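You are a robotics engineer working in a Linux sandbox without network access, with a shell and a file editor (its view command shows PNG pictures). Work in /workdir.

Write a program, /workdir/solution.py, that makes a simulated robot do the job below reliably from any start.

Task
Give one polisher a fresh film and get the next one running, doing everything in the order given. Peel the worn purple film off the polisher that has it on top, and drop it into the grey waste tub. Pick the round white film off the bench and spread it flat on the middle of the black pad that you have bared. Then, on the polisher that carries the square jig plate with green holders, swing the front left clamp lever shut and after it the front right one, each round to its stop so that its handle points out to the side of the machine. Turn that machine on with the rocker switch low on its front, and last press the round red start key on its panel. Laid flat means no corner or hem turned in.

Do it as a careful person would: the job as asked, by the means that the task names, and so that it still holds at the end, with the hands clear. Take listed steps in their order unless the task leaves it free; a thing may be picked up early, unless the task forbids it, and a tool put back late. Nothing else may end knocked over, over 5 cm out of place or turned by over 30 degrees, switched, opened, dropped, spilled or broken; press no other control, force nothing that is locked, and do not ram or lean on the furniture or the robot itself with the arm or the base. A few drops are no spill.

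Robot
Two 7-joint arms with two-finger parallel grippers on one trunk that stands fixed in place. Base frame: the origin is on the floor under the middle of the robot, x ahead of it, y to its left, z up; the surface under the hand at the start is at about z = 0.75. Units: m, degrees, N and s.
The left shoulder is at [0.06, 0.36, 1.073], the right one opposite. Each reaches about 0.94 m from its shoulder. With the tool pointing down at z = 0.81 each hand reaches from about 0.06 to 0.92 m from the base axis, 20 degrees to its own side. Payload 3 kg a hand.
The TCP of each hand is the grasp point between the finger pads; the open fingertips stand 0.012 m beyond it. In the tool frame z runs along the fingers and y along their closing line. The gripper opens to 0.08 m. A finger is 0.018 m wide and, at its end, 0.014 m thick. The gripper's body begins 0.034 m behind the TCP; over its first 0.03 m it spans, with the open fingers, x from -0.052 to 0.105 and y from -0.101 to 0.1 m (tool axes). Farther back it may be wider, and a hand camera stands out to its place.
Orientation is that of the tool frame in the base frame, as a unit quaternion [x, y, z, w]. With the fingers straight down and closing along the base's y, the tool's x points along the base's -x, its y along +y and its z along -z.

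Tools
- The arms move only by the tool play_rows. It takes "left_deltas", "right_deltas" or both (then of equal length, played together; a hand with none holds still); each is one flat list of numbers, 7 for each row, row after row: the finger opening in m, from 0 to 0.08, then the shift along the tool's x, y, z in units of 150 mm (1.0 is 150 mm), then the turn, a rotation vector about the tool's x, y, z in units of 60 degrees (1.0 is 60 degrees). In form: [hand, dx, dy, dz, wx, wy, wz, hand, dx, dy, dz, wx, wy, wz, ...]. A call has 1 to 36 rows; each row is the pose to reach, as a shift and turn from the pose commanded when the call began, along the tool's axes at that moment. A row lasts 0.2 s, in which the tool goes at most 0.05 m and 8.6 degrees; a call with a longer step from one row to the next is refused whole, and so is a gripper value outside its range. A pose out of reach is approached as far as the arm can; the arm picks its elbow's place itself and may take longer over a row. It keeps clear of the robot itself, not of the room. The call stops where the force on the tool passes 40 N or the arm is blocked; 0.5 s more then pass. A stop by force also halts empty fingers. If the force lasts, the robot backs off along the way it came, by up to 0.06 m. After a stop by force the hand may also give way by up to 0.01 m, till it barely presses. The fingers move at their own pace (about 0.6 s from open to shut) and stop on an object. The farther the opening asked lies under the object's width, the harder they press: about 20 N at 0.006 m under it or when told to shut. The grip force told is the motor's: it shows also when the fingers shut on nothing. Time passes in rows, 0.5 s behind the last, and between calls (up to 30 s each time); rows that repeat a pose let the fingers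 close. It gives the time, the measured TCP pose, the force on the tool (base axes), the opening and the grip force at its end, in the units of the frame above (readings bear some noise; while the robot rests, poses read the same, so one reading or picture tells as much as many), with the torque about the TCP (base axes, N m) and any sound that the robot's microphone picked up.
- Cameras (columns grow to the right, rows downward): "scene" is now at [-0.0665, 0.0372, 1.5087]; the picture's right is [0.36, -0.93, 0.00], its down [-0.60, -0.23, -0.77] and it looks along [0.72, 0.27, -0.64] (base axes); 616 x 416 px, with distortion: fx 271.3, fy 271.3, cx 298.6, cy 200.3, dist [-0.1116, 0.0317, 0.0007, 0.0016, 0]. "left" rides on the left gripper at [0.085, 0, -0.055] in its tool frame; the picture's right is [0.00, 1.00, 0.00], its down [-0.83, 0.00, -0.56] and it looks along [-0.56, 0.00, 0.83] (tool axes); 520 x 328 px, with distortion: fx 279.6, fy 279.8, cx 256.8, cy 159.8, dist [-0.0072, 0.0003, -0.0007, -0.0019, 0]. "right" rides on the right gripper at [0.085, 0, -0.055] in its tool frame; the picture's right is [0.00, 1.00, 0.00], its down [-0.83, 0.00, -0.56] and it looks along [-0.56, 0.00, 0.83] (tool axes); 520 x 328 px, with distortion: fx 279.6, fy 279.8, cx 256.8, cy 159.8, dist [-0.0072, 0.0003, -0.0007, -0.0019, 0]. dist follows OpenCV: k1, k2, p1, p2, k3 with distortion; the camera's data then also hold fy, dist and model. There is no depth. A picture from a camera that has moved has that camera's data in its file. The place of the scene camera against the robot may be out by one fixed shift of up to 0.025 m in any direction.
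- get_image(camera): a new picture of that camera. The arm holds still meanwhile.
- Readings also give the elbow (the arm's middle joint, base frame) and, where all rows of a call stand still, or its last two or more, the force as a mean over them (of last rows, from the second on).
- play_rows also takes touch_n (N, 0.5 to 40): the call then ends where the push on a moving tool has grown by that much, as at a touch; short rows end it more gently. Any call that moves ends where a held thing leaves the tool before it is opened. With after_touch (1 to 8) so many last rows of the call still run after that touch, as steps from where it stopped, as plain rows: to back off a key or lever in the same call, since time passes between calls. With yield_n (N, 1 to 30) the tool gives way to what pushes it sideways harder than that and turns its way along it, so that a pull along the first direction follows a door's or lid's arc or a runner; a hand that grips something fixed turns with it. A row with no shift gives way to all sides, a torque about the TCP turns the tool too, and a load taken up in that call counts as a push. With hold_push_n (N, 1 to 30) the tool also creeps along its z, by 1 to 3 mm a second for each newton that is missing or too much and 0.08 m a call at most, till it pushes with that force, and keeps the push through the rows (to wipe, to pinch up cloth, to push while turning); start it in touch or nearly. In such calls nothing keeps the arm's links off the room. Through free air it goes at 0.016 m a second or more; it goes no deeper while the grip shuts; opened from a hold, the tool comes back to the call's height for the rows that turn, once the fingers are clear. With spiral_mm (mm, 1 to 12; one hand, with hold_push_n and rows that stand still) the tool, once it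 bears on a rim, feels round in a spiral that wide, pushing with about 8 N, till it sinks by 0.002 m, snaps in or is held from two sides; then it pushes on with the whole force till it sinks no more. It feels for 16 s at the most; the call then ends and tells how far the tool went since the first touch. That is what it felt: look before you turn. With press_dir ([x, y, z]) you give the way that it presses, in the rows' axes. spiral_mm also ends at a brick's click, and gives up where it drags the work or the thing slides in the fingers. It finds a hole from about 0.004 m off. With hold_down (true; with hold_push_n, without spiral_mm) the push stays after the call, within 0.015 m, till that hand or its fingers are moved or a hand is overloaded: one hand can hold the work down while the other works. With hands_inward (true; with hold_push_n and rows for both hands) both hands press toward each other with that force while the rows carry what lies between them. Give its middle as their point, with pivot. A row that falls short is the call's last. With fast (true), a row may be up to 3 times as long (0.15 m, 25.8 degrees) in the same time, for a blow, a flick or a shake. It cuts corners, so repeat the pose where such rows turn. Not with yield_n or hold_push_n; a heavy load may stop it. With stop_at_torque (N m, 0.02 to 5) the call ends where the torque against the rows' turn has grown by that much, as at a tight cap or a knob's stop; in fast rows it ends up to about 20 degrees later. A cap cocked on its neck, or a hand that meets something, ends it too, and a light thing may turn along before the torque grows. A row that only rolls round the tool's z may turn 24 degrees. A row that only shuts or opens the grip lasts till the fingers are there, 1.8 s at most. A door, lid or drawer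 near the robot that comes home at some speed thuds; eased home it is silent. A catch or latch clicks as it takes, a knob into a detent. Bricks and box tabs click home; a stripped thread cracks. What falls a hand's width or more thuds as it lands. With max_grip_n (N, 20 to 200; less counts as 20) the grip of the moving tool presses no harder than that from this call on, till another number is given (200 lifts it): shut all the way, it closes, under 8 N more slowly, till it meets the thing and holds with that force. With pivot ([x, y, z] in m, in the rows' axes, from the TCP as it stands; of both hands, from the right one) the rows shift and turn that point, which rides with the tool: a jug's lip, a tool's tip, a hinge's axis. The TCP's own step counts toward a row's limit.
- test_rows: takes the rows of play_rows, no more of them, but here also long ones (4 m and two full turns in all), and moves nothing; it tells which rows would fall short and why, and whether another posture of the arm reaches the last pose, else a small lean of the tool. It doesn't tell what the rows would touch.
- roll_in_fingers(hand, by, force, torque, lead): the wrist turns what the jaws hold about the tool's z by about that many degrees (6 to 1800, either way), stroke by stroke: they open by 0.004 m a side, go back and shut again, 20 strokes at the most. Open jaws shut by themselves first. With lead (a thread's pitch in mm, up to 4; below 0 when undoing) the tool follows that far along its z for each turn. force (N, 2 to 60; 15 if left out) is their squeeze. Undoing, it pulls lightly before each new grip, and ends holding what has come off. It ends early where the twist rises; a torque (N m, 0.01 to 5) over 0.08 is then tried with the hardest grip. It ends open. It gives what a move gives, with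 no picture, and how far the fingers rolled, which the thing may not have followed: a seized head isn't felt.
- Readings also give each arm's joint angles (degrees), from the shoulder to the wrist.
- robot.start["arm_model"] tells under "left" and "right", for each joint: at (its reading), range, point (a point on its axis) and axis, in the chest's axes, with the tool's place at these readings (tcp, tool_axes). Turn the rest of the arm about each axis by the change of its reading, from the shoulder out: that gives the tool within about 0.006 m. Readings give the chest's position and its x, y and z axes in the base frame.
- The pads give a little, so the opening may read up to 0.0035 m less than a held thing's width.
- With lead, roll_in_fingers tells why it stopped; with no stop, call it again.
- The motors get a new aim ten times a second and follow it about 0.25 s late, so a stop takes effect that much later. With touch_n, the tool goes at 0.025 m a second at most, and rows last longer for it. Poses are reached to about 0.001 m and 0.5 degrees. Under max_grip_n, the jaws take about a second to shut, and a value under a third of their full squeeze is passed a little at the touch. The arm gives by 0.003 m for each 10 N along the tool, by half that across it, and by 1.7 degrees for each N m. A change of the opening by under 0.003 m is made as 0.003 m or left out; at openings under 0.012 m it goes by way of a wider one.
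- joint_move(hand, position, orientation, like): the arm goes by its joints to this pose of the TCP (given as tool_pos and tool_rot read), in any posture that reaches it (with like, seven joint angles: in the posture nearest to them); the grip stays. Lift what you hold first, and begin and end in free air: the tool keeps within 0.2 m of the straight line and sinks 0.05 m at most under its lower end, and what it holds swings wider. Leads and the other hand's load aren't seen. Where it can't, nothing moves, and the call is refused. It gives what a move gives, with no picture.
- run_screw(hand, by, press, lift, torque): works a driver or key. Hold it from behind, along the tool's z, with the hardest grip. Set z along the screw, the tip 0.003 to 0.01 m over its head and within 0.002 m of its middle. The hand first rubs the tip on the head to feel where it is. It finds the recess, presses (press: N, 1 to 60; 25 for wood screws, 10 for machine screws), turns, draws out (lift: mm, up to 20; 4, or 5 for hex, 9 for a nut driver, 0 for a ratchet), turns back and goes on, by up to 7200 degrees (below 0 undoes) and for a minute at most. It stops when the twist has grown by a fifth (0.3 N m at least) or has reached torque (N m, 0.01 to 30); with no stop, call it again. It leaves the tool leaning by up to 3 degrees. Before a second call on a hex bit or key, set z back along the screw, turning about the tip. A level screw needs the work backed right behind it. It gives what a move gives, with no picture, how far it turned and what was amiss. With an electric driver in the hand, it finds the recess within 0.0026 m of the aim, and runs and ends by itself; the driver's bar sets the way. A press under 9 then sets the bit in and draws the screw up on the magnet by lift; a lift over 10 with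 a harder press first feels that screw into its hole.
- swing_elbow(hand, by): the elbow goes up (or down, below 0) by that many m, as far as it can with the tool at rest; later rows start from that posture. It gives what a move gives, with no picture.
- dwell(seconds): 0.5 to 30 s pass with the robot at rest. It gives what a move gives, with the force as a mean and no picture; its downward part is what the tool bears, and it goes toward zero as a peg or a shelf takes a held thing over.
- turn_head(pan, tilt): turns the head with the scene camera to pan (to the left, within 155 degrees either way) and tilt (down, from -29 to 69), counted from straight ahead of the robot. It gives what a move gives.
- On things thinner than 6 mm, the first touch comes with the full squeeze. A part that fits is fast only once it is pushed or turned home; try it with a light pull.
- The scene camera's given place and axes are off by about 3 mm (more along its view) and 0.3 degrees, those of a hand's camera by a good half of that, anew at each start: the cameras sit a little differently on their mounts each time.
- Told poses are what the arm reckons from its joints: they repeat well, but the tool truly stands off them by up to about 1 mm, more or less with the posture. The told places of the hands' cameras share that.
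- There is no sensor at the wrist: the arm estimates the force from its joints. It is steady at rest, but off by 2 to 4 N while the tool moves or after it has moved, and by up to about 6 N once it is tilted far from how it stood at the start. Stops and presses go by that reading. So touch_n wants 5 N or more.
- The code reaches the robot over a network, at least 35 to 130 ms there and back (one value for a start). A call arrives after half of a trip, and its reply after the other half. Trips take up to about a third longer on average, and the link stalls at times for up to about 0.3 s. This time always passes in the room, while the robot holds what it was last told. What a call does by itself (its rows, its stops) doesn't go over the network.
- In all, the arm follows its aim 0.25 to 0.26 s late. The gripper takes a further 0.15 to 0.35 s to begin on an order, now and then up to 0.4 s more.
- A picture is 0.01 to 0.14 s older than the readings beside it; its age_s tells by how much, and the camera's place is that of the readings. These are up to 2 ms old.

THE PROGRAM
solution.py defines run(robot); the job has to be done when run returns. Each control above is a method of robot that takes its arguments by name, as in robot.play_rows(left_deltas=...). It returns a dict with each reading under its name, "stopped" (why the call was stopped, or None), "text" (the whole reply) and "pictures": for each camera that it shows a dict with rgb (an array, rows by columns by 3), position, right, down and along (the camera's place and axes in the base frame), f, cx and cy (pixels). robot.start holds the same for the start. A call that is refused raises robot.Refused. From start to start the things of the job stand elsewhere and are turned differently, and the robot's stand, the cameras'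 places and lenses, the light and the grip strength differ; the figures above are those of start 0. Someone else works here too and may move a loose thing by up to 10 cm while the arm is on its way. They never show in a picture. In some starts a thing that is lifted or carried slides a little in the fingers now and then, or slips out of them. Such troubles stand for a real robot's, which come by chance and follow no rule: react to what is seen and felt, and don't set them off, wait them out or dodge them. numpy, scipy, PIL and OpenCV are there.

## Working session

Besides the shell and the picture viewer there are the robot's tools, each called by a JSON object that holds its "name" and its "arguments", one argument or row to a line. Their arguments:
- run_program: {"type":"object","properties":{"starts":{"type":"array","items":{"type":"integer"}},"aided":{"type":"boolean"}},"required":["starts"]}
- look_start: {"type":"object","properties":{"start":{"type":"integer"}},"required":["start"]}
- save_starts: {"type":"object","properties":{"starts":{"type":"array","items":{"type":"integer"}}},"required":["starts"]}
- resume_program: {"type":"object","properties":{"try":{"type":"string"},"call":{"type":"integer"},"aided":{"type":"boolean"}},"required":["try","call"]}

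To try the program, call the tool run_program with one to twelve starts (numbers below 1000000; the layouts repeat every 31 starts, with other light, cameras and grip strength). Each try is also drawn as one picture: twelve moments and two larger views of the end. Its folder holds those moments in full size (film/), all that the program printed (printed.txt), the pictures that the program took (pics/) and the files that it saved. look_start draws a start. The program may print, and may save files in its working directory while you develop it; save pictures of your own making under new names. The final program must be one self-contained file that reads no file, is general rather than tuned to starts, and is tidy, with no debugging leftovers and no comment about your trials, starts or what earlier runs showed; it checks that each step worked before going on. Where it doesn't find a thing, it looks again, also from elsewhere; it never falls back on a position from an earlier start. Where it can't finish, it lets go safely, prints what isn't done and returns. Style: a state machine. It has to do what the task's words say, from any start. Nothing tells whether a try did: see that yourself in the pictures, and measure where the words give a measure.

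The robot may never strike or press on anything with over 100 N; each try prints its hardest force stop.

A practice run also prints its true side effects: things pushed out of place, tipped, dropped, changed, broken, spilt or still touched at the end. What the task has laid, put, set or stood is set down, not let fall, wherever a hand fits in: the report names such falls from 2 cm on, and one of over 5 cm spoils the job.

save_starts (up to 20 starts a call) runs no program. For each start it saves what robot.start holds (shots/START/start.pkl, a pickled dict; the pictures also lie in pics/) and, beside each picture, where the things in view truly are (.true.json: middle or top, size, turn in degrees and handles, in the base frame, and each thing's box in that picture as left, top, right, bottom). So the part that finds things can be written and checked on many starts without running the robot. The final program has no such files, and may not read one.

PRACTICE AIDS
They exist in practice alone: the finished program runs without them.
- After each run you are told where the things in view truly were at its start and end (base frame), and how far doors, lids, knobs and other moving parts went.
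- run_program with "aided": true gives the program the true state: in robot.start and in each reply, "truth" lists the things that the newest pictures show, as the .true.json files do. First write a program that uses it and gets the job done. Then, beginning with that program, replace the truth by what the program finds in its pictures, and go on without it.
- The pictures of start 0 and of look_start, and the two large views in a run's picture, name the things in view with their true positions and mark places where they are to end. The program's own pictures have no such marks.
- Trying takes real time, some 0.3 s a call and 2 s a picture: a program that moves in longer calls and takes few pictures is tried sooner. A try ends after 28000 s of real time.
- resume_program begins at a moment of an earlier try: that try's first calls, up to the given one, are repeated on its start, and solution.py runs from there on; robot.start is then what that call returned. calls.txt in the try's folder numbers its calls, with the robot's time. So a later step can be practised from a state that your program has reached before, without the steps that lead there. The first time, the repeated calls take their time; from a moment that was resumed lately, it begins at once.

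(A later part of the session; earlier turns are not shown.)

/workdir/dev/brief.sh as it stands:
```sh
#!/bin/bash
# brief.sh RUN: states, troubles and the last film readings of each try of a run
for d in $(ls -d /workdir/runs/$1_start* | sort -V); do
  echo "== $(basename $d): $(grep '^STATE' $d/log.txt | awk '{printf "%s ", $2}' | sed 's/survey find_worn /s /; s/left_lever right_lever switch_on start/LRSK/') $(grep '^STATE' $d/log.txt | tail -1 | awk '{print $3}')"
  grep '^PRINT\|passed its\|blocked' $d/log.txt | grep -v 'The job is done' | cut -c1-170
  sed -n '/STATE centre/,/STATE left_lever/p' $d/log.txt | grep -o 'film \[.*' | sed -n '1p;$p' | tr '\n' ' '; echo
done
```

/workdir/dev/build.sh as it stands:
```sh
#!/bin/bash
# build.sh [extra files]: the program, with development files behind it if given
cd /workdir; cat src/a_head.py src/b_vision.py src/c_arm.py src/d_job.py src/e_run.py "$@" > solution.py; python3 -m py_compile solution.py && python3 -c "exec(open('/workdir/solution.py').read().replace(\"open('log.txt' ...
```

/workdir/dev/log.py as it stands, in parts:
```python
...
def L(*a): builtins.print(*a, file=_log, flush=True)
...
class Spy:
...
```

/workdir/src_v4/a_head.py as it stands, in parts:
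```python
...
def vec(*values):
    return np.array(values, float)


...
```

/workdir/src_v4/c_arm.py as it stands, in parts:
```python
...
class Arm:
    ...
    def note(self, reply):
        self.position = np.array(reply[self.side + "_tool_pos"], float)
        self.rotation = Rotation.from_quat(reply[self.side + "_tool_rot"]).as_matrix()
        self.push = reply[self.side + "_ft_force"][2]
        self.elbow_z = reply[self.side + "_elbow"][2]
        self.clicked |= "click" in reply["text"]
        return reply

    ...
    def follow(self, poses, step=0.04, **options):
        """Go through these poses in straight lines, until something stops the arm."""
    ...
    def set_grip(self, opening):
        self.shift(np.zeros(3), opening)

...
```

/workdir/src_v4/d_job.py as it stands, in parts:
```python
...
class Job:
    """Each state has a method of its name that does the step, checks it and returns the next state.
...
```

```bash
cd /workdir; dev/brief.sh 040; echo; cut -c1-260 runs/040_start250/log.txt | head -70
```

```text
== 040_start95: s peel find_tub dump find_fresh pick lay centre LRSK  t=143
film [0.61, 0.417, 1.019] top 1.021 c [2, 0, 0, 0] o 1.00 film [0.61, 0.417, 1.019] top 1.021 c [2, 0, 0, 0] o 1.00 
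== 040_start102: s peel find_tub dump find_tub dump find_tub dump find_fresh pick lay centre centre LRSK  t=164
film [0.716, 0.474, 1.023] top 1.032 c [-2, -3, -4, -4] o 1.00 film [0.711, 0.47, 1.02] top 1.027 c [1, -1, -1, -1] o 1.00 
== 040_start115: s peel find_tub find_worn peel find_tub dump find_fresh pick lay centre centre LRSK  t=183
film [0.556, 0.473, 1.019] top 1.021 c [1, 0, 2, 0] o 1.00 film [0.561, 0.47, 1.019] top 1.021 c [2, 0, 2, 0] o 1.00 
== 040_start219: s peel find_tub dump find_fresh pick find_fresh pick lay centre find_fresh pick find_fresh pick lay centre centre LRSK  t=254
PRINT Could not pick the white film up: the film stayed on the bench.
film [0.376, 0.43, 0.751] top 0.755 c [-1, 1, -1, -1] o 1.00 film [0.611, 0.419, 1.02] top 1.022 c [-1, 1, -1, -1] o 1.00 
== 040_start221: s peel find_tub dump find_fresh pick find_fresh pick find_fresh pick find_fresh pick find_fresh pick find_fresh pick find_fresh pick lay centre centre LRSK  t=316
PRINT Could not pick the white film up: the film stayed on the bench.
PRINT Could not pick the white film up: the film stayed on the bench.
PRINT Could not pick the white film up: the film stayed on the bench.
PRINT Could not pick the white film up: the film stayed on the bench.
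PRINT Could not pick the white film up: the film stayed on the bench.
PRINT Could not pick the white film up: the film stayed on the bench.
film [0.734, 0.415, 1.023] top 1.030 c [0, -4, -3, -5] o 1.00 film [0.71, 0.418, 1.023] top 1.029 c [-1, -3, -2, -4] o 1.00 
== 040_start228: s peel find_tub dump find_fresh pick find_fresh pick find_fresh pick lay centre centre LRSK  t=205
PRINT Could not pick the white film up: the film stayed on the bench.
film [0.712, 0.409, 1.021] top 1.026 c [1, -2, 0, 1] o 1.00 film [0.71, 0.418, 1.021] top 1.026 c [1, -1, 0, 1] o 1.00 
== 040_start237: s peel find_tub find_worn peel find_tub dump find_tub dump find_tub dump find_fresh pick find_fresh pick find_fresh pick find_fresh pick find_fresh pick lay centre find_fresh pick lay centre centre left_lever right_lever right_lever right_lever right_lever right_lever right_lever right_lever right_lever  t=415
PRINT Could not pick the white film up: the film stayed on the bench.
PRINT Could not pick the white film up: the film stayed on the bench.
PRINT Could not pick the white film up: the film stayed on the bench.
PRINT Could not shut the front right lever: the lever did not come to its stop.
PRINT Could not shut the front right lever: the lever did not come to its stop.
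PRINT Could not shut the front right lever: the lever did not come to its stop.
PRINT Could not shut the front right lever: the lever did not come to its stop.
PRINT Could not shut the front right lever: the lever did not come to its stop.
PRINT Could not shut the front right lever: the lever did not come to its stop.
PRINT Could not shut the front right lever: the lever did not come to its stop.
PRINT Could not shut the front right lever: the lever did not come to its stop.
PRINT Not done: shut the front right lever; turn the jig polisher on; press its start key.
film [0.457, 0.392, 0.751] top 0.757 c [0, 2, -1, -1] o 1.00 film [0.71, 0.369, 1.02] top 1.026 c [0, 2, -1, -1] o 1.00 
== 040_start250: s peel find_tub find_tub find_tub dump find_tub find_tub find_tub find_tub find_tub  t=45
   15 l n7  [0.4476, 0.4172, 1.1351] F [0.6, -0.1, -0.8] g 0.0016 q [-1, -29, -6, 138, -3, 71, -5]  STOP stopped in row 6 (left hand): the force on the tool passed its li
   16 l n3  [0.3867, 0.4154, 1.1343] F [1.8, -4.4, 1.2] g 0.0016 q [-2, -41, -6, 146, -4, 75, -5]  STOP stopped in row 3 (left hand): the force on the tool passed its lim
PRINT Could not find the tub: the left hand met something on its way.
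   17 l n5  [0.3818, 0.32, 1.125] F [0.1, 0.1, -1.1] g 0.0016 q [2, -33, 2, 140, 2, 85, 5]  STOP stopped in row 5 (left hand): the force on the tool passed its limit a  f
PRINT Could not find the tub: the left hand met something on its way.
   21 l n10 [0.3793, 0.2675, 1.1204] F [-0.1, 0.4, -1.5] g 0.0016 q [5, -27, 6, 135, 6, 91, 9]  STOP stopped in row 2 (left hand): the force on the tool passed its limit 
PRINT Could not drop the purple film into the tub: the left hand met something on its way.
   23 l n3  [0.3793, 0.2675, 1.1204] F [-0.7, -1.8, -2.5] g 0.0016 q [5, -27, 6, 135, 6, 91, 9]  STOP stopped in row 2 (left hand): the force on the tool passed its limit
PRINT Could not find the tub: the left hand met something on its way.
   25 l n3  [0.3793, 0.2675, 1.1204] F [-0.1, 1.3, -1.8] g 0.0016 q [5, -27, 6, 135, 6, 91, 9]  STOP stopped in row 2 (left hand): the force on the tool passed its limit 
PRINT Could not find the tub: the left hand met something on its way.
   27 l n3  [0.3793, 0.2675, 1.1204] F [-0.1, 0.6, -1.9] g 0.0016 q [5, -27, 6, 135, 6, 91, 9]  STOP stopped in row 2 (left hand): the force on the tool passed its limit 
PRINT Could not find the tub: the left hand met something on its way.
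   29 l n3  [0.3793, 0.2675, 1.1204] F [-0.3, 0.2, -1.8] g 0.0016 q [5, -27, 6, 135, 6, 91, 9]  STOP stopped in row 2 (left hand): the force on the tool passed its limit 
PRINT Could not find the tub: the left hand met something on its way.
   31 l n3  [0.3793, 0.2675, 1.1204] F [-0.1, 0.6, -1.8] g 0.0016 q [5, -27, 6, 135, 6, 91, 9]  STOP stopped in row 2 (left hand): the force on the tool passed its limit 
PRINT Could not find the tub: the left hand met something on its way.
   33 l n8  [0.3793, 0.2675, 1.1204] F [-0.5, 1.3, -0.4] g 0.0016 q [5, -27, 6, 135, 6, 91, 9]  STOP stopped in row 2 (left hand): the force on the tool passed its limit 
PRINT Could not take the hands clear: the left hand met something on its way.
PRINT Not done: find the tub; drop the purple film into the tub; find the white film; pick the white film up; lay the white film on the pad; spread the white film on the 


STATE survey t=0
    1 r n13 [0.4198, -0.5495, 1.2503] F [-0.5, 1.6, -1.2] g 0.08 q [3, -29, -23, 119, -11, 88, -16]    
    2 l n8  [0.3857, 0.3824, 1.1351] F [-0.8, 1.1, -0.9] g 0.08 q [0, -42, -3, 147, -2, 75, -1]    film [0.612, 0.419, 1.019] top 1.019 c [0, 0, 0, 0] o 1.00
    3 l n3  [0.3762, 0.4189, 1.1296] F [0.2, 1.3, -0.7] g 0.08 q [-1, -36, -6, 142, -4, 83, -5]    film [0.612, 0.419, 1.019] top 1.019 c [0, 0, 0, 0] o 1.00
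    4 image left
  FIT PANEL [0.6068 0.4184 0.     0.2994] match 0.99 
STATE find_worn t=6
    5 l n3  [0.3792, 0.4195, 1.1353] F [-0.2, 0.0, -1.9] g 0.08 q [-2, -42, -6, 146, -4, 76, -5]    film [0.612, 0.419, 1.019] top 1.019 c [0, 0, 0, 0] o 1.00
    6 l n7  [0.5835, 0.4211, 1.1438] F [-0.3, 1.1, -1.5] g 0.08 q [0, -5, -6, 114, 0, 71, -5]    film [0.612, 0.419, 1.019] top 1.019 c [0, 0, 0, 0] o 1.00
    7 image left
  FIT FILM [0.6143 0.418  1.019  0.    ] match 0.99 err [ 2.3 -1. ]
STATE peel t=10
    8 l n4  [0.6159, 0.4177, 1.0686] F [-1.5, -0.5, -2.9] g 0.08 q [0, 2, -6, 116, 0, 62, -5]    film [0.612, 0.419, 1.019] top 1.019 c [0, 0, 0, 0] o 1.00
    9 l n4  [0.6151, 0.4178, 1.0428] F [-0.4, -0.2, -1.3] g 0.08 q [0, 3, -6, 118, 0, 58, -5]    film [0.612, 0.419, 1.019] top 1.019 c [0, 0, 0, 0] o 1.00
   10 l n6  [0.6154, 0.4178, 1.0323] F [-1.0, 1.3, 7.5] g 0.08 q [0, 4, -6, 119, 0, 56, -6]    film [0.612, 0.419, 1.019] top 1.019 c [0, 0, 0, 0] o 1.00
   11 l n1  [0.6151, 0.4176, 1.0323] F [0.8, 0.3, 9.6] g 0.0392 q [0, 4, -6, 119, 0, 56, -5]    film [0.612, 0.418, 1.021] top 1.026 c [-2, -2, -2, -2] o 1.00
   12 l n1  [0.615, 0.4173, 1.0324] F [0.5, -0.1, 7.3] g 0.0029 q [0, 3, -6, 119, 0, 56, -5]    film [0.612, 0.418, 1.025] top 1.047 c [-6, 4, -5, 7] o 0.69
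   13 l n5  [0.6148, 0.4174, 1.0622] F [0.5, -0.7, -2.5] g 0.0016 q [0, 2, -6, 117, 0, 60, -5]    film [0.612, 0.417, 1.045] top 1.070 c [-18, -13, -9, -18] o 0.53
STATE find_tub t=24
   14 l n3  [0.6152, 0.4178, 1.1353] F [-0.3, -0.8, -1.3] g 0.0016 q [0, 0, -6, 109, 0, 71, -6]    film [0.612, 0.417, 1.118] top 1.143 c [-18, -12, -9, -17] o 0.46
   15 l n7  [0.4476, 0.4172, 1.1351] F [0.6, -0.1, -0.8] g 0.0016 q [-1, -29, -6, 138, -3, 71, -5]  STOP stopped in row 6 (left hand): the force on the tool passed its limit a  film [0.445, 0.416, 1.117] top 1.143 c [-16, -13, -10, -17] o 0.45
   16 l n3  [0.3867, 0.4154, 1.1343] F [1.8, -4.4, 1.2] g 0.0016 q [-2, -41, -6, 146, -4, 75, -5]  STOP stopped in row 3 (left hand): the force on the tool passed its limit a  film [0.384, 0.415, 1.117] top 1.143 c [-17, -13, -10, -18] o 0.45
PRINT Could not find the tub: the left hand met something on its way.
STATE find_tub t=30
   17 l n5  [0.3818, 0.32, 1.125] F [0.1, 0.1, -1.1] g 0.0016 q [2, -33, 2, 140, 2, 85, 5]  STOP stopped in row 5 (left hand): the force on the tool passed its limit a  film [0.375, 0.32, 1.108] top 1.147 c [-6, -3, -19, -26] o 0.45
   18 l n3  [0.3811, 0.3026, 1.1237] F [0.0, 1.4, -1.7] g 0.0016 q [3, -31, 4, 139, 4, 87, 6]  STOP stopped in row 2 (left hand): the force on the tool changed by as much  film [0.374, 0.302, 1.107] top 1.148 c [-4, -1, -20, -27] o 0.45
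PRINT Could not find the tub: the left hand met something on its way.
STATE find_tub t=33
   19 l n2  [0.3793, 0.2673, 1.1203] F [-0.1, 0.9, -2.6] g 0.0016 q [5, -27, 6, 135, 6, 91, 9]    film [0.371, 0.267, 1.105] top 1.150 c [-1, 3, -24, -32] o 0.43
   20 image left
  FIT TUB [ 0.3126  0.0823  0.85   87.9135] match 0.90 err [ 3.6 -0.7] yaw -0.1
STATE dump t=34
   21 l n10 [0.3793, 0.2675, 1.1204] F [-0.1, 0.4, -1.5] g 0.0016 q [5, -27, 6, 135, 6, 91, 9]  STOP stopped in row 2 (left hand): the force on the tool passed its limit a  film [0.371, 0.267, 1.105] top 1.150 c [-1, 3, -24, -32] o 0.43
   22 l n10 [0.3793, 0.2675, 1.1204] F [0.2, 0.0, -2.1] g 0.0016 q [5, -27, 6, 135, 6, 91, 9]  STOP stopped in row 1 (left hand): the force on the tool changed by as much  film [0.371, 0.267, 1.105] top 1.150 c [-1, 3, -24, -32] o 0.43
PRINT Could not drop the purple film into the tub: the left hand met something on its way.
STATE find_tub t=38
   23 l n3  [0.3793, 0.2675, 1.1204] F [-0.7, -1.8, -2.5] g 0.0016 q [5, -27, 6, 135, 6, 91, 9]  STOP stopped in row 2 (left hand): the force on the tool passed its limit a  film [0.371, 0.267, 1.105] top 1.150 c [-1, 3, -24, -32] o 0.43
   24 l n3  [0.3793, 0.2675, 1.1204] F [0.0, 2.3, -2.3] g 0.0016 q [5, -27, 6, 135, 6, 91, 9]  STOP stopped in row 1 (left hand): the force on the tool changed by as much  film [0.371, 0.267, 1.105] top 1.150 c [-1, 3, -24, -32] o 0.43
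PRINT Could not find the tub: the left hand met something on its way.
STATE find_tub t=40
   25 l n3  [0.3793, 0.2675, 1.1204] F [-0.1, 1.3, -1.8] g 0.0016 q [5, -27, 6, 135, 6, 91, 9]  STOP stopped in row 2 (left hand): the force on the tool passed its limit a  film [0.371, 0.267, 1.105] top 1.150 c [-1, 3, -24, -32] o 0.43
   26 l n3  [0.3793, 0.2675, 1.1204] F [0.3, 2.4, -2.3] g 0.0016 q [5, -27, 6, 135, 6, 91, 9]  STOP stopped in row 1 (left hand): the force on the tool changed by as much  film [0.371, 0.267, 1.105] top 1.150 c [-1, 3, -24, -31] o 0.43
PRINT Could not find the tub: the left hand met something on its way.
STATE find_tub t=41
   27 l n3  [0.3793, 0.2675, 1.1204] F [-0.1, 0.6, -1.9] g 0.0016 q [5, -27, 6, 135, 6, 91, 9]  STOP stopped in row 2 (left hand): the force on the tool passed its limit a  film [0.371, 0.267, 1.105] top 1.150 c [-1, 3, -24, -31] o 0.43
   28 l n3  [0.3793, 0.2675, 1.1204] F [0.2, 2.4, -2.4] g 0.0016 q [5, -27, 6, 135, 6, 91, 9]  STOP stopped in row 1 (left hand): the force on the tool changed by as much  film [0.371, 0.267, 1.105] top 1.150 c [-1, 3, -24, -31] o 0.43
PRINT Could not find the tub: the left hand met something on its way.
STATE find_tub t=43
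   29 l n3  [0.3793, 0.2675, 1.1204] F [-0.3, 0.2, -1.8] g 0.0016 q [5, -27, 6, 135, 6, 91, 9]  STOP stopped in row 2 (left hand): the force on the tool passed its limit a  film [0.371, 0.267, 1.105] top 1.150 c [-1, 3, -24, -31] o 0.43
   30 l n3  [0.3793, 0.2675, 1.1204] F [0.3, 2.3, -2.4] g 0.0016 q [5, -27, 6, 135, 6, 91, 9]  STOP stopped in row 1 (left hand): the force on the tool changed by as much  film [0.371, 0.267, 1.105] top 1.150 c [-1, 3, -24, -31] o 0.43
PRINT Could not find the tub: the left hand met something on its way.
STATE find_tub t=45
   31 l n3  [0.3793, 0.2675, 1.1204] F [-0.1, 0.6, -1.8] g 0.0016 q [5, -27, 6, 135, 6, 91, 9]  STOP stopped in row 2 (left hand): the force on the tool passed its limit a  film [0.371, 0.267, 1.105] top 1.150 c [-1, 3, -24, -31] o 0.43
   32 l n3  [0.3793, 0.2675, 1.1204] F [0.2, 1.1, -2.0] g 0.0016 q [5, -27, 6, 135, 6, 91, 9]  STOP stopped in row 1 (left hand): the force on the tool changed by as much  film [0.371, 0.267, 1.105] top 1.150 c [-1, 3, -24, -31] o 0.43
PRINT Could not find the tub: the left hand met something on its way.
   33 l n8  [0.3793, 0.2675, 1.1204] F [-0.5, 1.3, -0.4] g 0.0016 q [5, -27, 6, 135, 6, 91, 9]  STOP stopped in row 2 (left hand): the force on the tool passed its limit a  film [0.371, 0.267, 1.105] top 1.150 c [-1, 3, -24, -31] o 0.43
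   34 l n8  [0.3793, 0.2675, 1.1204] F [0.3, 1.4, -1.5] g 0.0016 q [5, -27, 6, 135, 6, 91, 9]  STOP stopped in row 1 (left hand): the force on the tool changed by as much  film [0.371, 0.267, 1.105] top 1.150 c [-1, 3, -24, -31] o 0.43
PRINT Could not take the hands clear: the left hand met something on its way.
PRINT Not done: find the tub; drop the purple film into the tub; find the white film; pick the white film up; lay the white film on the pad; spread the white film on the middle of the pad; shut the front left lever; shut the front right lever; turn the jig pol
```

```bash
cd /workdir; sed -n '/STATE left_lever/,$p' runs/040_start237/log.txt | cut -c1-220 | head -50
```

```text
STATE left_lever t=281
  190 r n13 [0.4795, -0.1066, 1.0802] F [-0.4, -0.2, 1.3] g 0.0799 q [10, -10, 19, 128, 4, 61, 27]    
  191 image right
  FIT PANEL [ 0.7063 -0.1232  0.     -0.8441] match 0.99 err [-4.5 -0.5]
  192 r n3  [0.4793, -0.0796, 1.1348] F [-0.8, 0.5, 0.3] g 0.0 q [11, -10, 21, 120, 4, 70, 31]    
  193 r n8  [0.6071, -0.0801, 1.126] F [0.4, 0.2, 0.2] g 0.0 q [9, 10, 18, 98, -3, 72, -14]    
  194 r n6  [0.6063, -0.0813, 1.0564] F [-1.0, 1.6, 0.8] g 0.0 q [9, 12, 18, 105, -4, 63, -14]    
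  195 r n22 [0.5675, -0.0075, 1.0553] F [-1.4, -2.2, 2.1] g 0.0 q [19, 13, 16, 104, -4, 62, 63]    
  196 r n8  [0.5817, 0.0084, 1.0567] F [-3.2, -0.9, 1.1] g 0.0 q [20, 17, 16, 98, -5, 65, 64]  STOP stopped in row 8 (right hand): the force on the tool changed by as muc heard: click 
  197 r n2  [0.5754, 0.0085, 1.0556] F [-1.0, -0.2, 1.8] g 0.0 q [20, 16, 16, 99, -4, 64, 64]    
  198 r n5  [0.5754, 0.0078, 1.1257] F [-0.9, -0.3, -0.2] g 0.0 q [20, 14, 16, 92, -4, 74, 64]    
STATE right_lever t=301
  199 r n6  [0.5808, -0.1716, 1.1252] F [0.0, -0.6, 0.6] g 0.0 q [10, -1, 9, 112, 0, 68, 36]    
  200 r n6  [0.5804, -0.1715, 1.0563] F [-1.6, 0.5, 1.8] g 0.0 q [10, 1, 9, 118, 0, 59, 37]    
  201 r n23 [0.5795, -0.2546, 1.0556] F [-0.7, 0.4, 0.1] g 0.0 q [7, -2, 4, 123, 0, 58, -47]    
  202 r n8  [0.5992, -0.2637, 1.0563] F [-4.3, 0.8, 0.6] g 0.0 q [6, 1, 3, 119, 0, 60, -49]  STOP stopped in row 8 (right hand): the force on the tool changed by as muc heard: click 
  203 r n2  [0.5934, -0.2655, 1.0556] F [-0.8, -0.7, 1.8] g 0.0 q [6, 0, 3, 121, 0, 58, -49]    
  204 r n5  [0.5928, -0.2655, 1.1255] F [-0.7, 0.5, 1.0] g 0.0 q [6, -3, 3, 114, 0, 68, -49]    
PRINT Could not shut the front right lever: the lever did not come to its stop.
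STATE right_lever t=317
  205 r n12 [0.582, -0.1718, 1.1264] F [-0.6, 0.0, 0.7] g 0.0 q [10, 0, 9, 111, 0, 69, 37]    
  206 r n6  [0.58, -0.1716, 1.0557] F [0.1, 0.6, 0.9] g 0.0 q [10, 2, 9, 118, 0, 59, 37]    
  207 r n23 [0.5795, -0.2541, 1.0561] F [-1.0, 0.7, 0.6] g 0.0 q [7, -2, 4, 123, 0, 58, -47]    
  208 r n8  [0.5992, -0.264, 1.0561] F [-4.8, 0.2, 1.3] g 0.0 q [6, 1, 3, 119, 0, 59, -48]  STOP stopped in row 8 (right hand): the force on the tool changed by as muc  
  209 r n2  [0.5932, -0.2655, 1.056] F [-0.9, 0.5, 1.2] g 0.0 q [6, 0, 3, 121, 0, 58, -49]    
  210 r n5  [0.5933, -0.2652, 1.1253] F [-1.6, -1.1, 1.4] g 0.0 q [6, -3, 3, 114, 0, 68, -49]    
PRINT Could not shut the front right lever: the lever did not come to its stop.
STATE right_lever t=333
  211 r n12 [0.5806, -0.1719, 1.1264] F [-0.9, -0.1, 1.4] g 0.0 q [10, -1, 9, 111, 0, 69, 37]    
  212 r n6  [0.5808, -0.1722, 1.0561] F [-1.5, -0.5, 1.4] g 0.0 q [10, 1, 9, 118, 0, 59, 37]    
  213 r n23 [0.5794, -0.2543, 1.0558] F [-1.4, -0.4, 1.4] g 0.0 q [7, -1, 4, 123, 0, 59, -47]    
  214 r n8  [0.5993, -0.2631, 1.0564] F [-5.3, -1.7, -0.2] g 0.0 q [6, 0, 3, 119, 0, 59, -49]  STOP stopped in row 8 (right hand): the force on the tool changed by as muc  
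  215 r n2  [0.5934, -0.2656, 1.0556] F [-2.0, 1.6, -0.5] g 0.0 q [6, 0, 3, 121, 0, 59, -49]    
  216 r n5  [0.5933, -0.2657, 1.1254] F [-0.1, -1.3, 0.2] g 0.0 q [6, -3, 3, 114, 0, 69, -49]    
PRINT Could not shut the front right lever: the lever did not come to its stop.
STATE right_lever t=349
  217 r n12 [0.5803, -0.1715, 1.1263] F [-0.3, -1.4, 1.7] g 0.0 q [10, -1, 10, 111, 0, 69, 37]    
  218 r n6  [0.5806, -0.1719, 1.0557] F [-1.1, 1.2, 2.2] g 0.0 q [9, 1, 9, 118, 0, 59, 36]    
  219 r n23 [0.5795, -0.2542, 1.0559] F [-1.0, 0.2, 1.2] g 0.0 q [7, -1, 4, 123, 0, 59, -47]    
  220 r n8  [0.599, -0.2637, 1.0569] F [-2.8, 0.6, 1.1] g 0.0 q [6, 0, 3, 119, 0, 59, -48]  STOP stopped in row 8 (right hand): the force on the tool changed by as muc  
  221 r n2  [0.5934, -0.2658, 1.0557] F [-1.2, -0.3, -0.1] g 0.0 q [6, 0, 3, 120, 0, 59, -49]    
  222 r n5  [0.5928, -0.266, 1.1257] F [-0.7, 0.9, 1.9] g 0.0 q [6, -3, 3, 114, 0, 69, -49]    
PRINT Could not shut the front right lever: the lever did not come to its stop.
STATE right_lever t=366
  223 r n12 [0.5806, -0.1712, 1.1266] F [-1.6, -1.0, 0.0] g 0.0 q [9, 0, 9, 111, 0, 69, 36]    
  224 r n6  [0.5811, -0.1723, 1.0558] F [-1.9, 0.9, 0.9] g 0.0 q [9, 2, 10, 118, 0, 59, 37]    
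  225 r n23 [0.5794, -0.2544, 1.0558] F [0.1, -0.7, 0.0] g 0.0 q [7, -2, 4, 123, 0, 58, -48]    
  226 r n8  [0.599, -0.2631, 1.0558] F [-3.1, -1.5, 0.1] g 0.0 q [6, 1, 3, 119, 0, 59, -49]  STOP stopped in row 8 (right hand): the force on the tool changed by as muc  
  227 r n2  [0.5932, -0.2657, 1.0556] F [-0.8, 0.0, 0.4] g 0.0 q [6, 0, 3, 121, 0, 58, -49]    
  228 r n5  [0.5925, -0.2658, 1.1259] F [-1.6, 1.0, 1.7] g 0.0 q [6, -3, 3, 114, 0, 68, -49]    
```

```bash
cd /workdir; ls runs/040_start250 runs/040_start250/pics; cut -c1-400 runs/040_start250/calls.txt | sed -n 12,26p
```

```text
runs/040_start250:
calls.txt
film
film.png
log.txt
pics
printed.txt
solution.py

runs/040_start250/pics:
000_left.json
000_left.png
000_right.json
000_right.png
000_scene.json
000_scene.png
005_left.json
005_left.png
008_left.json
008_left.png
025_left.json
025_left.png
12 22.4 s play_rows
13 23.9 s play_rows
14 25.1 s play_rows
15 26.7 s play_rows
16 30.1 s play_rows
17 31.4 s play_rows
18 33.1 s play_rows
19 34.1 s play_rows
20 34.1 s get_image
21 36.6 s play_rows
22 37.6 s play_rows
23 38.4 s play_rows
24 39.5 s play_rows
25 40.3 s play_rows
26 41.3 s play_rows
```

View /workdir/runs/040_start250/film.png

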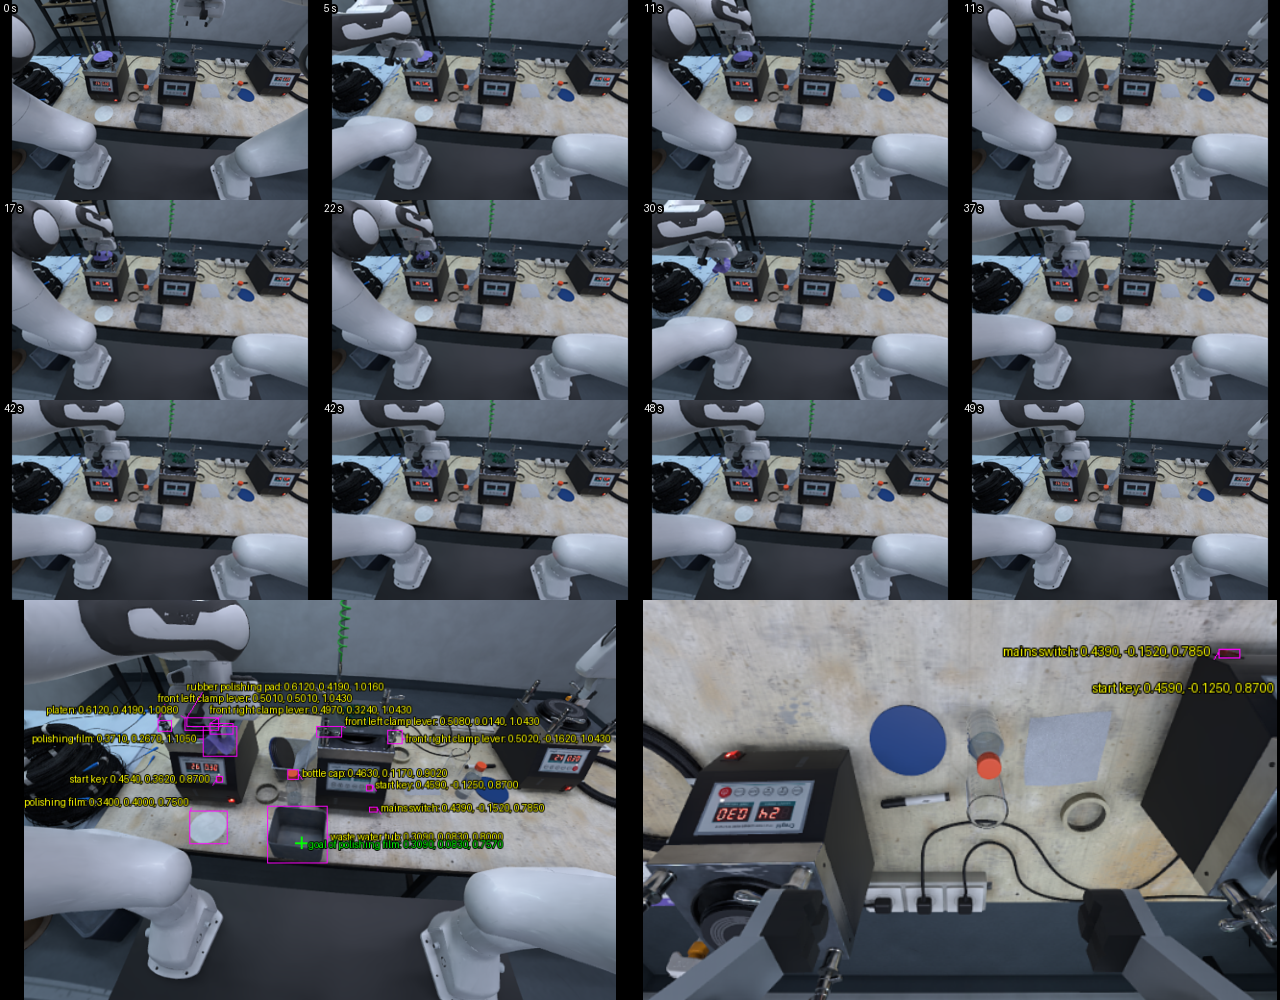

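```bash
cd /workdir; cat dev/xlib.py | head -60; cat > dev/x15.py <<'EOF'

def run(robot):
    job = Job(Spy(robot)); a = job.left; a.grip = 0.0
    p0 = a.position.copy()
    r = a.follow([(vec(0.38, 0.417, 1.135), a.rotation)])
    L(r['text'][:1500])
    for i in range(3):
        r = a.note(job.robot.dwell(seconds=0.5)); L(r['text'][:700])
    r = a.follow([(vec(0.38, 0.3, 1.135), a.rotation)]); L(r['text'][:700])
    job.robot.get_image(camera='left')
    for g in (0.005, 0.008, 0.012):
        a.set_grip(g)
        for y in (0.4, 0.25):
            r = a.follow([(vec(0.38, y, 1.135), a.rotation)]); L(r['stopped'])
        job.robot.get_image(camera='left')
EOF
dev/build.sh dev/log.py dev/x15.py
```

```text
def setup(robot):
    spy = Spy(robot); spy.verbose = False; job = Job(spy); job.survey(); job.view_tub(); job.find_fresh(); a = job.left
    return spy, job, a
def TF(a):
    return min((t for t in TR['now'] if t['name'] == 'polishing film'), key=lambda t: np.linalg.norm(np.array(t['centre']) - a.position))
def SF(a, z=0.75):
    t = TF(a); return 't%.0f c%s o%.2f' % ((t['top_z'] - z) * 1e3, ','.join(str(round((c[2] - z) * 1e3)) for c in t['own_corners']), t['lies_open'])
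def film_yaw(t):
    c = np.array(t['own_corners']); v = c[2] + c[3] - c[0] - c[1]; return (np.degrees(np.arctan2(v[1], v[0])) + 90) % 180 - 90
def trials(robot, strategies, count=20, limit=0.007):
    spy, job, a = setup(robot)
    home = job.film.copy(); job.come_down(home); a.look(); rng = np.random.default_rng(int(abs(spy.start['left_tool_pos'][1]) * 1e4) + int(home[0] * 1e6))
    a.move(home + 0.033 * UP); a.swing_elbow_to(1.12); names = list(strategies); k0 = rng.integers(len(names))
    for n in range(count):
        name = names[(k0 + n) % len(names)]; t = TF(a); before = t['top_z'] - 0.75
        if before > limit or np.linalg.norm((np.array(t['centre']) - home)[:2]) > 0.03: break
        off = vec(0.001, 0, 0) + rng.normal(size=3) * vec(0.0012, 0.001, 0); c = np.array(t['centre']) + off; c[2] = 0.75
        yaw = float(np.clip(film_yaw(t), -15, 15)); R = turn('z', yaw) @ DOWN; a.grip = OPEN
        a.move(c + 0.033 * UP, R, step=0.02); notes = []
        strategies[name](job, a, c, lambda: notes.append('%.0fN y%.0f %s' % (a.push - a.free, (TF(a)['centre'][1] - c[1]) * 1e3, SF(a))))
        a.move(home + 0.1 * UP, R, slack=0.015); a.move(home + 0.1 * UP + vec(0, 0.03, 0), R, slack=0.015); spy.dwell(seconds=3)
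        a.move(home + 0.038 * UP, turn('z', yaw - np.clip(film_yaw(TF(a)), -15, 15)) @ DOWN if TF(a)['centre'][2] > 0.78 else R, step=0.02, slack=0.015)
        held = TF(a)['centre'][2] > 0.765; hs = SF(a)
        job.open_hand(); a.look()
        L('X', name, 'HELD' if held else 'LOST', 'dent %.0f>%.0f' % (before * 1e3, (TF(a)['top_z'] - 0.75) * 1e3), 'off', (off[:2] * 1e3).round().astype(int), '|', ' | '.join(notes), '| H', hs, '| E', SF(a))
def touch(a, c, depth):
    touching = c + TIP_LENGTH * UP; R = a.rotation
    a.move(touching + 0.01 * UP, step=0.01, touch_n=15); a.free = a.push
    a.play([(touching + h * UP, R) for h in [0.007, 0.004, 0.001] + [-depth] * 3])
def plan(depth, *steps):
    def f(job, a, c, note):
        touch(a, c, depth); note()
        for lift, g in steps: a.shift(lift * 0.001 * UP, g * 0.001); note()
        a.shift(0.022 * UP, rows=3); note()
    return f
built
```

{"name": "resume_program", "arguments": {
  "try": "040_start250",
  "call": 14,
  "aided": true
}}

```text
start 250: the program ran to its end; ended at 44 s after 18 calls; force stops 1, the hardest at 40 N; side effects: film purple is still touched; picture: runs/041_start250/film.png
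truly, at the start (base frame, m): polishing film middle [0.612, 0.419, 1.019], its own corners [[0.567, 0.464, 1.019], [0.567, 0.374, 1.019], [0.657, 0.374, 1.019], [0.657, 0.464, 1.019]], 100% lying open; waste water tub middle [0.309, 0.083, 0.8], turned 88.0 degrees; polishing film middle [0.34, 0.4, 0.75], its own corners [[0.295, 0.445, 0.75], [0.295, 0.355, 0.75], [0.385, 0.355, 0.75], [0.385, 0.445, 0.75]], 100% lying open; first polisher pad seat top [0.612, 0.419, 1.019], turned -90.0 degrees; front left clamp lever middle [0.508, 0.014, 1.043], turned to 115.0 degrees (shut 0.0, open 115.0); front right clamp lever middle [0.502, -0.162, 1.043], turned to 115.0 degrees (shut 0.0, open 115.0); mains switch middle [0.439, -0.152, 0.785], turned to -12.0 degrees (shut -12.0, open 12.0); start key middle [0.459, -0.125, 0.87], slid to -0.0 (shut 0.0, open 0.001); green-holder polishing jig middle [0.611, -0.072, 1.029], turned -91.0 degrees; platen middle [0.618, -0.069, 1.008], turned to 0.0 degrees (shut 0.0, open 360.0); back right clamp lever middle [0.701, -0.181, 1.043], turned to 0.0 degrees (shut 0.0, open 115.0); back left clamp lever middle [0.708, 0.034, 1.043], turned to 0.0 degrees (shut 0.0, open 115.0); front right clamp lever middle [0.497, 0.324, 1.043], turned to 112.0 degrees (shut 0.0, open 115.0); front left clamp lever middle [0.501, 0.501, 1.043], turned to 115.0 degrees (shut 0.0, open 115.0); rubber polishing pad middle [0.612, 0.419, 1.016], turned -90.0 degrees; platen middle [0.612, 0.419, 1.008], turned to -0.0 degrees (shut 0.0, open 360.0)
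truly, at the end (base frame, m): polishing film middle [0.378, 0.25, 1.118], its own corners [[0.334, 0.277, 1.106], [0.336, 0.222, 1.106], [0.42, 0.218, 1.114], [0.422, 0.275, 1.103]], 64% lying open; waste water tub middle [0.309, 0.083, 0.8], turned 88.0 degrees; polishing film middle [0.34, 0.4, 0.75], its own corners [[0.295, 0.445, 0.75], [0.295, 0.355, 0.75], [0.385, 0.355, 0.75], [0.385, 0.445, 0.75]], 100% lying open; first polisher pad seat top [0.612, 0.419, 1.019], turned -90.0 degrees; front left clamp lever middle [0.508, 0.014, 1.043], turned to 115.0 degrees (shut 0.0, open 115.0); front right clamp lever middle [0.502, -0.162, 1.043], turned to 115.0 degrees (shut 0.0, open 115.0); mains switch middle [0.439, -0.152, 0.785], turned to -12.0 degrees (shut -12.0, open 12.0); start key middle [0.459, -0.125, 0.87], slid to -0.0 (shut 0.0, open 0.001); front right clamp lever middle [0.497, 0.324, 1.043], turned to 112.0 degrees (shut 0.0, open 115.0); bottle cap middle [0.463, 0.117, 0.902], turned -70.0 degrees; front left clamp lever middle [0.501, 0.501, 1.043], turned to 115.0 degrees (shut 0.0, open 115.0); start key middle [0.454, 0.362, 0.87], slid to -0.0 (shut 0.0, open 0.001); clear key middle [0.454, 0.384, 0.87], slid to -0.0 (shut 0.0, open 0.001); rubber polishing pad middle [0.612, 0.419, 1.016], turned -90.0 degrees; platen middle [0.612, 0.419, 1.008], turned to 0.0 degrees (shut 0.0, open 360.0); jog key middle [0.454, 0.406, 0.87], slid to -0.0 (shut 0.0, open 0.001)
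truly, parts that move: front left clamp lever turns from 0 (shut) to 115 (open) degrees: 115 at the start, 115 to 115 on the way, 115 at the end; front right clamp lever turns from 0 (shut) to 115 (open) degrees: 115 at the start, 115 to 115 on the way, 115 at the end; mains switch turns from -12 (shut) to 12 (open) degrees: -12 at the start, -12 to -12 on the way, -12 at the end; start key slides from 0 (shut) to 1 (open) mm: -0 at the start, -0 to -0 on the way, -0 at the end; platen turns from 0 (shut) to 360 (open) degrees: 0 at the start, 0 to 0 on the way, 0 at the end; back right clamp lever turns from 0 (shut) to 115 (open) degrees: 0 at the start, 0 to 115 on the way, 115 at the end; back left clamp lever turns from 0 (shut) to 115 (open) degrees: 0 at the start, 0 to 115 on the way, 115 at the end; front right clamp lever turns from 0 (shut) to 115 (open) degrees: 112 at the start, 112 to 112 on the way, 112 at the end
```

```bash
cd /workdir; cut -c1-420 runs/041_start250/log.txt; ls runs/041_start250/pics
```

```text
    1 l n7  [0.3799, 0.4173, 1.1344] F [0.8, -0.8, -1.8] g 0.0016 q [-2, -43, -6, 147, -4, 75, -5]    film [0.377, 0.416, 1.117] top 1.142 c [-17, -13, -10, -17] o 0.45
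clock: 27.0
left_tool_pos: [0.3799, 0.4173, 1.1344]
left_tool_rot: [-0.001, 1.0, -0.002, -0.001]
left_ft_force: [0.8, -0.8, -1.8]
left_ft_torque: [0.06, 0.03, -0.07]
left_finger_gap: 0.0016
left_gripper_force: 40.7
left_joint angles: [-2.5, -43.2, -6.2, 147.8, -4.2, 75.4, -5.9]
left_elbow: [-0.097, 0.3618, 1.3599]
right_tool_pos: [0.4199, -0.5497, 1.25]
right_tool_rot: [0.0, 1.0, 0.0, 0.0]
right_ft_force: [-0.9, 1.7, -1.2]
right_ft_torque: [-0.22, -0.11, 0.03]
right_finger_gap: 0.08
right_gripper_force: 0.0
right_joint angles: [3.3, -29.8, -23.1, 119.1, -11.2, 88.6, -16.8]
right_elbow: [-0.029, -0.3979, 1.3851]
left joints allow a turn about the tool's z of: [260.0, -190.0]
chest position: [-0.0001, 0.0001, 1.073]
chest axes: [[1.0, 0.0002, 0.0], [-0.0002, 1.0, 0.0], [0.0, 0.0, 1.0]]
head pan, tilt: [5.2, 50.5]
clock: 28.1
left_tool_pos: [0.3804, 0.4173, 1.1344]
left_tool_rot: [-0.001, 1.0, -0.002, -0.001]
left_ft_force: [0.8, -0.8, -1.9]
left_mean force: [0.65, -0.74, -1.83]
left_ft_torque: [0.07, 0.05, -0.06]
left_finger_gap: 0.0016
left_gripper_force: 41.0
left_joint angles: [-2.5, -43.1, -6.2, 147.7, -4.2, 75.4, -5.9]
left_elbow: [-0.0959, 0.3619, 1.3601]
right_tool_pos: [0.4199, -0.5498, 1.2501]
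right_tool_rot: [0.0, 1.0, 0.0, 0.0]
right_ft_force: [-1.0, 1.7, -1.3]
right_mean force: [-0.96, 1.75, -1.31]
right_ft_torque: [-0.22, -0.13, 0.04]
right_finger_gap: 0.08
right_gripper_force: 0.1
right_joint angles: [3.3, -29.8, -23.1, 119.1, -11.2, 88.6, -16.8]
right_elbow: [-0.029, -0.3979, 1.3851]
c
clock: 29.1
left_tool_pos: [0.3804, 0.4172, 1.1345]
left_tool_rot: [-0.001, 1.0, -0.002, -0.001]
left_ft_force: [0.7, -0.7, -1.6]
left_mean force: [0.66, -0.73, -1.85]
left_ft_torque: [0.07, 0.03, -0.06]
left_finger_gap: 0.0016
left_gripper_force: 41.3
left_joint angles: [-2.5, -43.1, -6.2, 147.7, -4.2, 75.4, -5.9]
left_elbow: [-0.0959, 0.3619, 1.3601]
right_tool_pos: [0.4199, -0.5498, 1.2501]
right_tool_rot: [0.0, 1.0, 0.0, 0.0]
right_ft_force: [-0.9, 1.8, -1.4]
right_mean force: [-0.93, 1.77, -1.31]
right_ft_torque: [-0.23, -0.1, 0.03]
right_finger_gap: 0.08
right_gripper_force: 0.0
right_joint angles: [3.3, -29.8, -23.1, 119.1, -11.2, 88.6, -16.8]
right_elbow: [-0.029, -0.3979, 1.3851]
ch
clock: 30.1
left_tool_pos: [0.3804, 0.4172, 1.1345]
left_tool_rot: [-0.001, 1.0, -0.002, -0.001]
left_ft_force: [0.7, -0.7, -1.8]
left_mean force: [0.66, -0.73, -1.87]
left_ft_torque: [0.06, 0.04, -0.07]
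left_finger_gap: 0.0016
left_gripper_force: 40.9
left_joint angles: [-2.5, -43.1, -6.2, 147.7, -4.2, 75.4, -5.9]
left_elbow: [-0.0959, 0.3619, 1.3601]
right_tool_pos: [0.4199, -0.5498, 1.2501]
right_tool_rot: [0.0, 1.0, 0.0, 0.0]
right_ft_force: [-0.9, 1.8, -1.4]
right_mean force: [-0.94, 1.79, -1.31]
right_ft_torque: [-0.23, -0.11, 0.04]
right_finger_gap: 0.08
right_gripper_force: 0.0
right_joint angles: [3.3, -29.8, -23.1, 119.1, -11.2, 88.6, -16.8]
right_elbow: [-0.029, -0.3979, 1.3851]
c
    5 l n4  [0.3798, 0.3629, 1.1356] F [0.5, 1.1, -1.0] g 0.0016 q [0, -44, 0, 148, 0, 75, 0]  STOP stopped in row 3 (left hand): the force on the tool passed its limit a  film [0.377, 0.362, 1.118] top 1.143 c [-17, -12, -9, -17] o 0.47
clock: 31.2
left_tool_pos: [0.3798, 0.3629, 1.1356]
left_tool_rot: [-0.002, 1.0, 0.001, 0.0]
left_ft_force: [0.5, 1.1, -1.0]
left_ft_torque: [-0.13, 0.04, -0.08]
left_finger_gap: 0.0016
left_gripper_force: 40.9
left_joint angles: [0.4, -44.0, -0.7, 148.3, -0.6, 75.8, 0.2]
left_elbow: [-0.1, 0.3619, 1.3579]
right_tool_pos: [0.4196, -0.5502, 1.2501]
right_tool_rot: [0.0, 1.0, 0.0, 0.0]
right_ft_force: [-0.8, 1.2, -2.4]
right_ft_torque: [-0.18, 0.01, -0.17]
right_finger_gap: 0.08
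right_gripper_force: 0.1
right_joint angles: [3.2, -29.8, -23.2, 119.1, -11.3, 88.6, -16.8]
right_elbow: [-0.029, -0.3979, 1.3851]
left joints allow a turn about the tool's z of: [270.0, -180.0]
chest position: [0.0, 0
    6 image left
    7 l n1  [0.3798, 0.3631, 1.1356] F [0.5, 1.1, -1.0] g 0.0053 q [0, -44, 0, 148, 0, 75, 0]    film [0.377, 0.363, 1.118] top 1.142 c [-13, -15, -7, -17] o 0.50
    8 l n2  [0.3798, 0.4005, 1.1349] F [0.3, -0.6, -1.2] g 0.0053 q [-1, -43, -4, 148, -3, 75, -3]    film [0.377, 0.4, 1.118] top 1.142 c [-14, -15, -7, -17] o 0.51
None
    9 l n5  [0.3805, 0.25, 1.1348] F [-0.2, 1.3, -2.7] g 0.0053 q [6, -40, 10, 145, 6, 74, 12]    film [0.378, 0.25, 1.117] top 1.142 c [-13, -15, -7, -16] o 0.52
None
   10 image left
   11 l n1  [0.3805, 0.25, 1.1348] F [-0.2, 1.2, -3.0] g 0.0019 q [6, -40, 10, 146, 6, 74, 12]    film [0.378, 0.25, 1.117] top 1.142 c [-16, -15, -9, -17] o 0.44
   12 l n5  [0.38, 0.4003, 1.1352] F [-0.1, -0.9, -0.8] g 0.0077 q [-1, -43, -4, 148, -3, 75, -3]    film [0.377, 0.4, 1.118] top 1.142 c [-14, -14, -6, -16] o 0.57
None
   13 l n5  [0.3807, 0.2493, 1.1343] F [-0.2, 0.4, -2.5] g 0.0077 q [6, -40, 10, 145, 6, 74, 12]    film [0.378, 0.249, 1.118] top 1.141 c [-14, -15, -6, -17] o 0.56
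None
   14 image left
   15 l n1  [0.3804, 0.2493, 1.1343] F [-0.8, 0.5, -2.2] g 0.0117 q [6, -40, 10, 146, 6, 74, 12]    film [0.378, 0.249, 1.118] top 1.141 c [-13, -13, -5, -15] o 0.64
   16 l n5  [0.3797, 0.4006, 1.1354] F [-0.5, -0.5, -2.3] g 0.0117 q [-1, -43, -4, 148, -3, 75, -3]    film [0.377, 0.4, 1.119] top 1.142 c [-13, -13, -5, -15] o 0.63
None
   17 l n5  [0.3801, 0.2497, 1.1347] F [0.5, -0.3, -1.3] g 0.0117 q [6, -40, 10, 145, 6, 74, 12]    film [0.378, 0.249, 1.118] top 1.141 c [-12, -12, -4, -15] o 0.63
None
   18 image left
026_left.json
026_left.png
031_left.json
031_left.png
036_left.json
036_left.png
040_left.json
040_left.png
```

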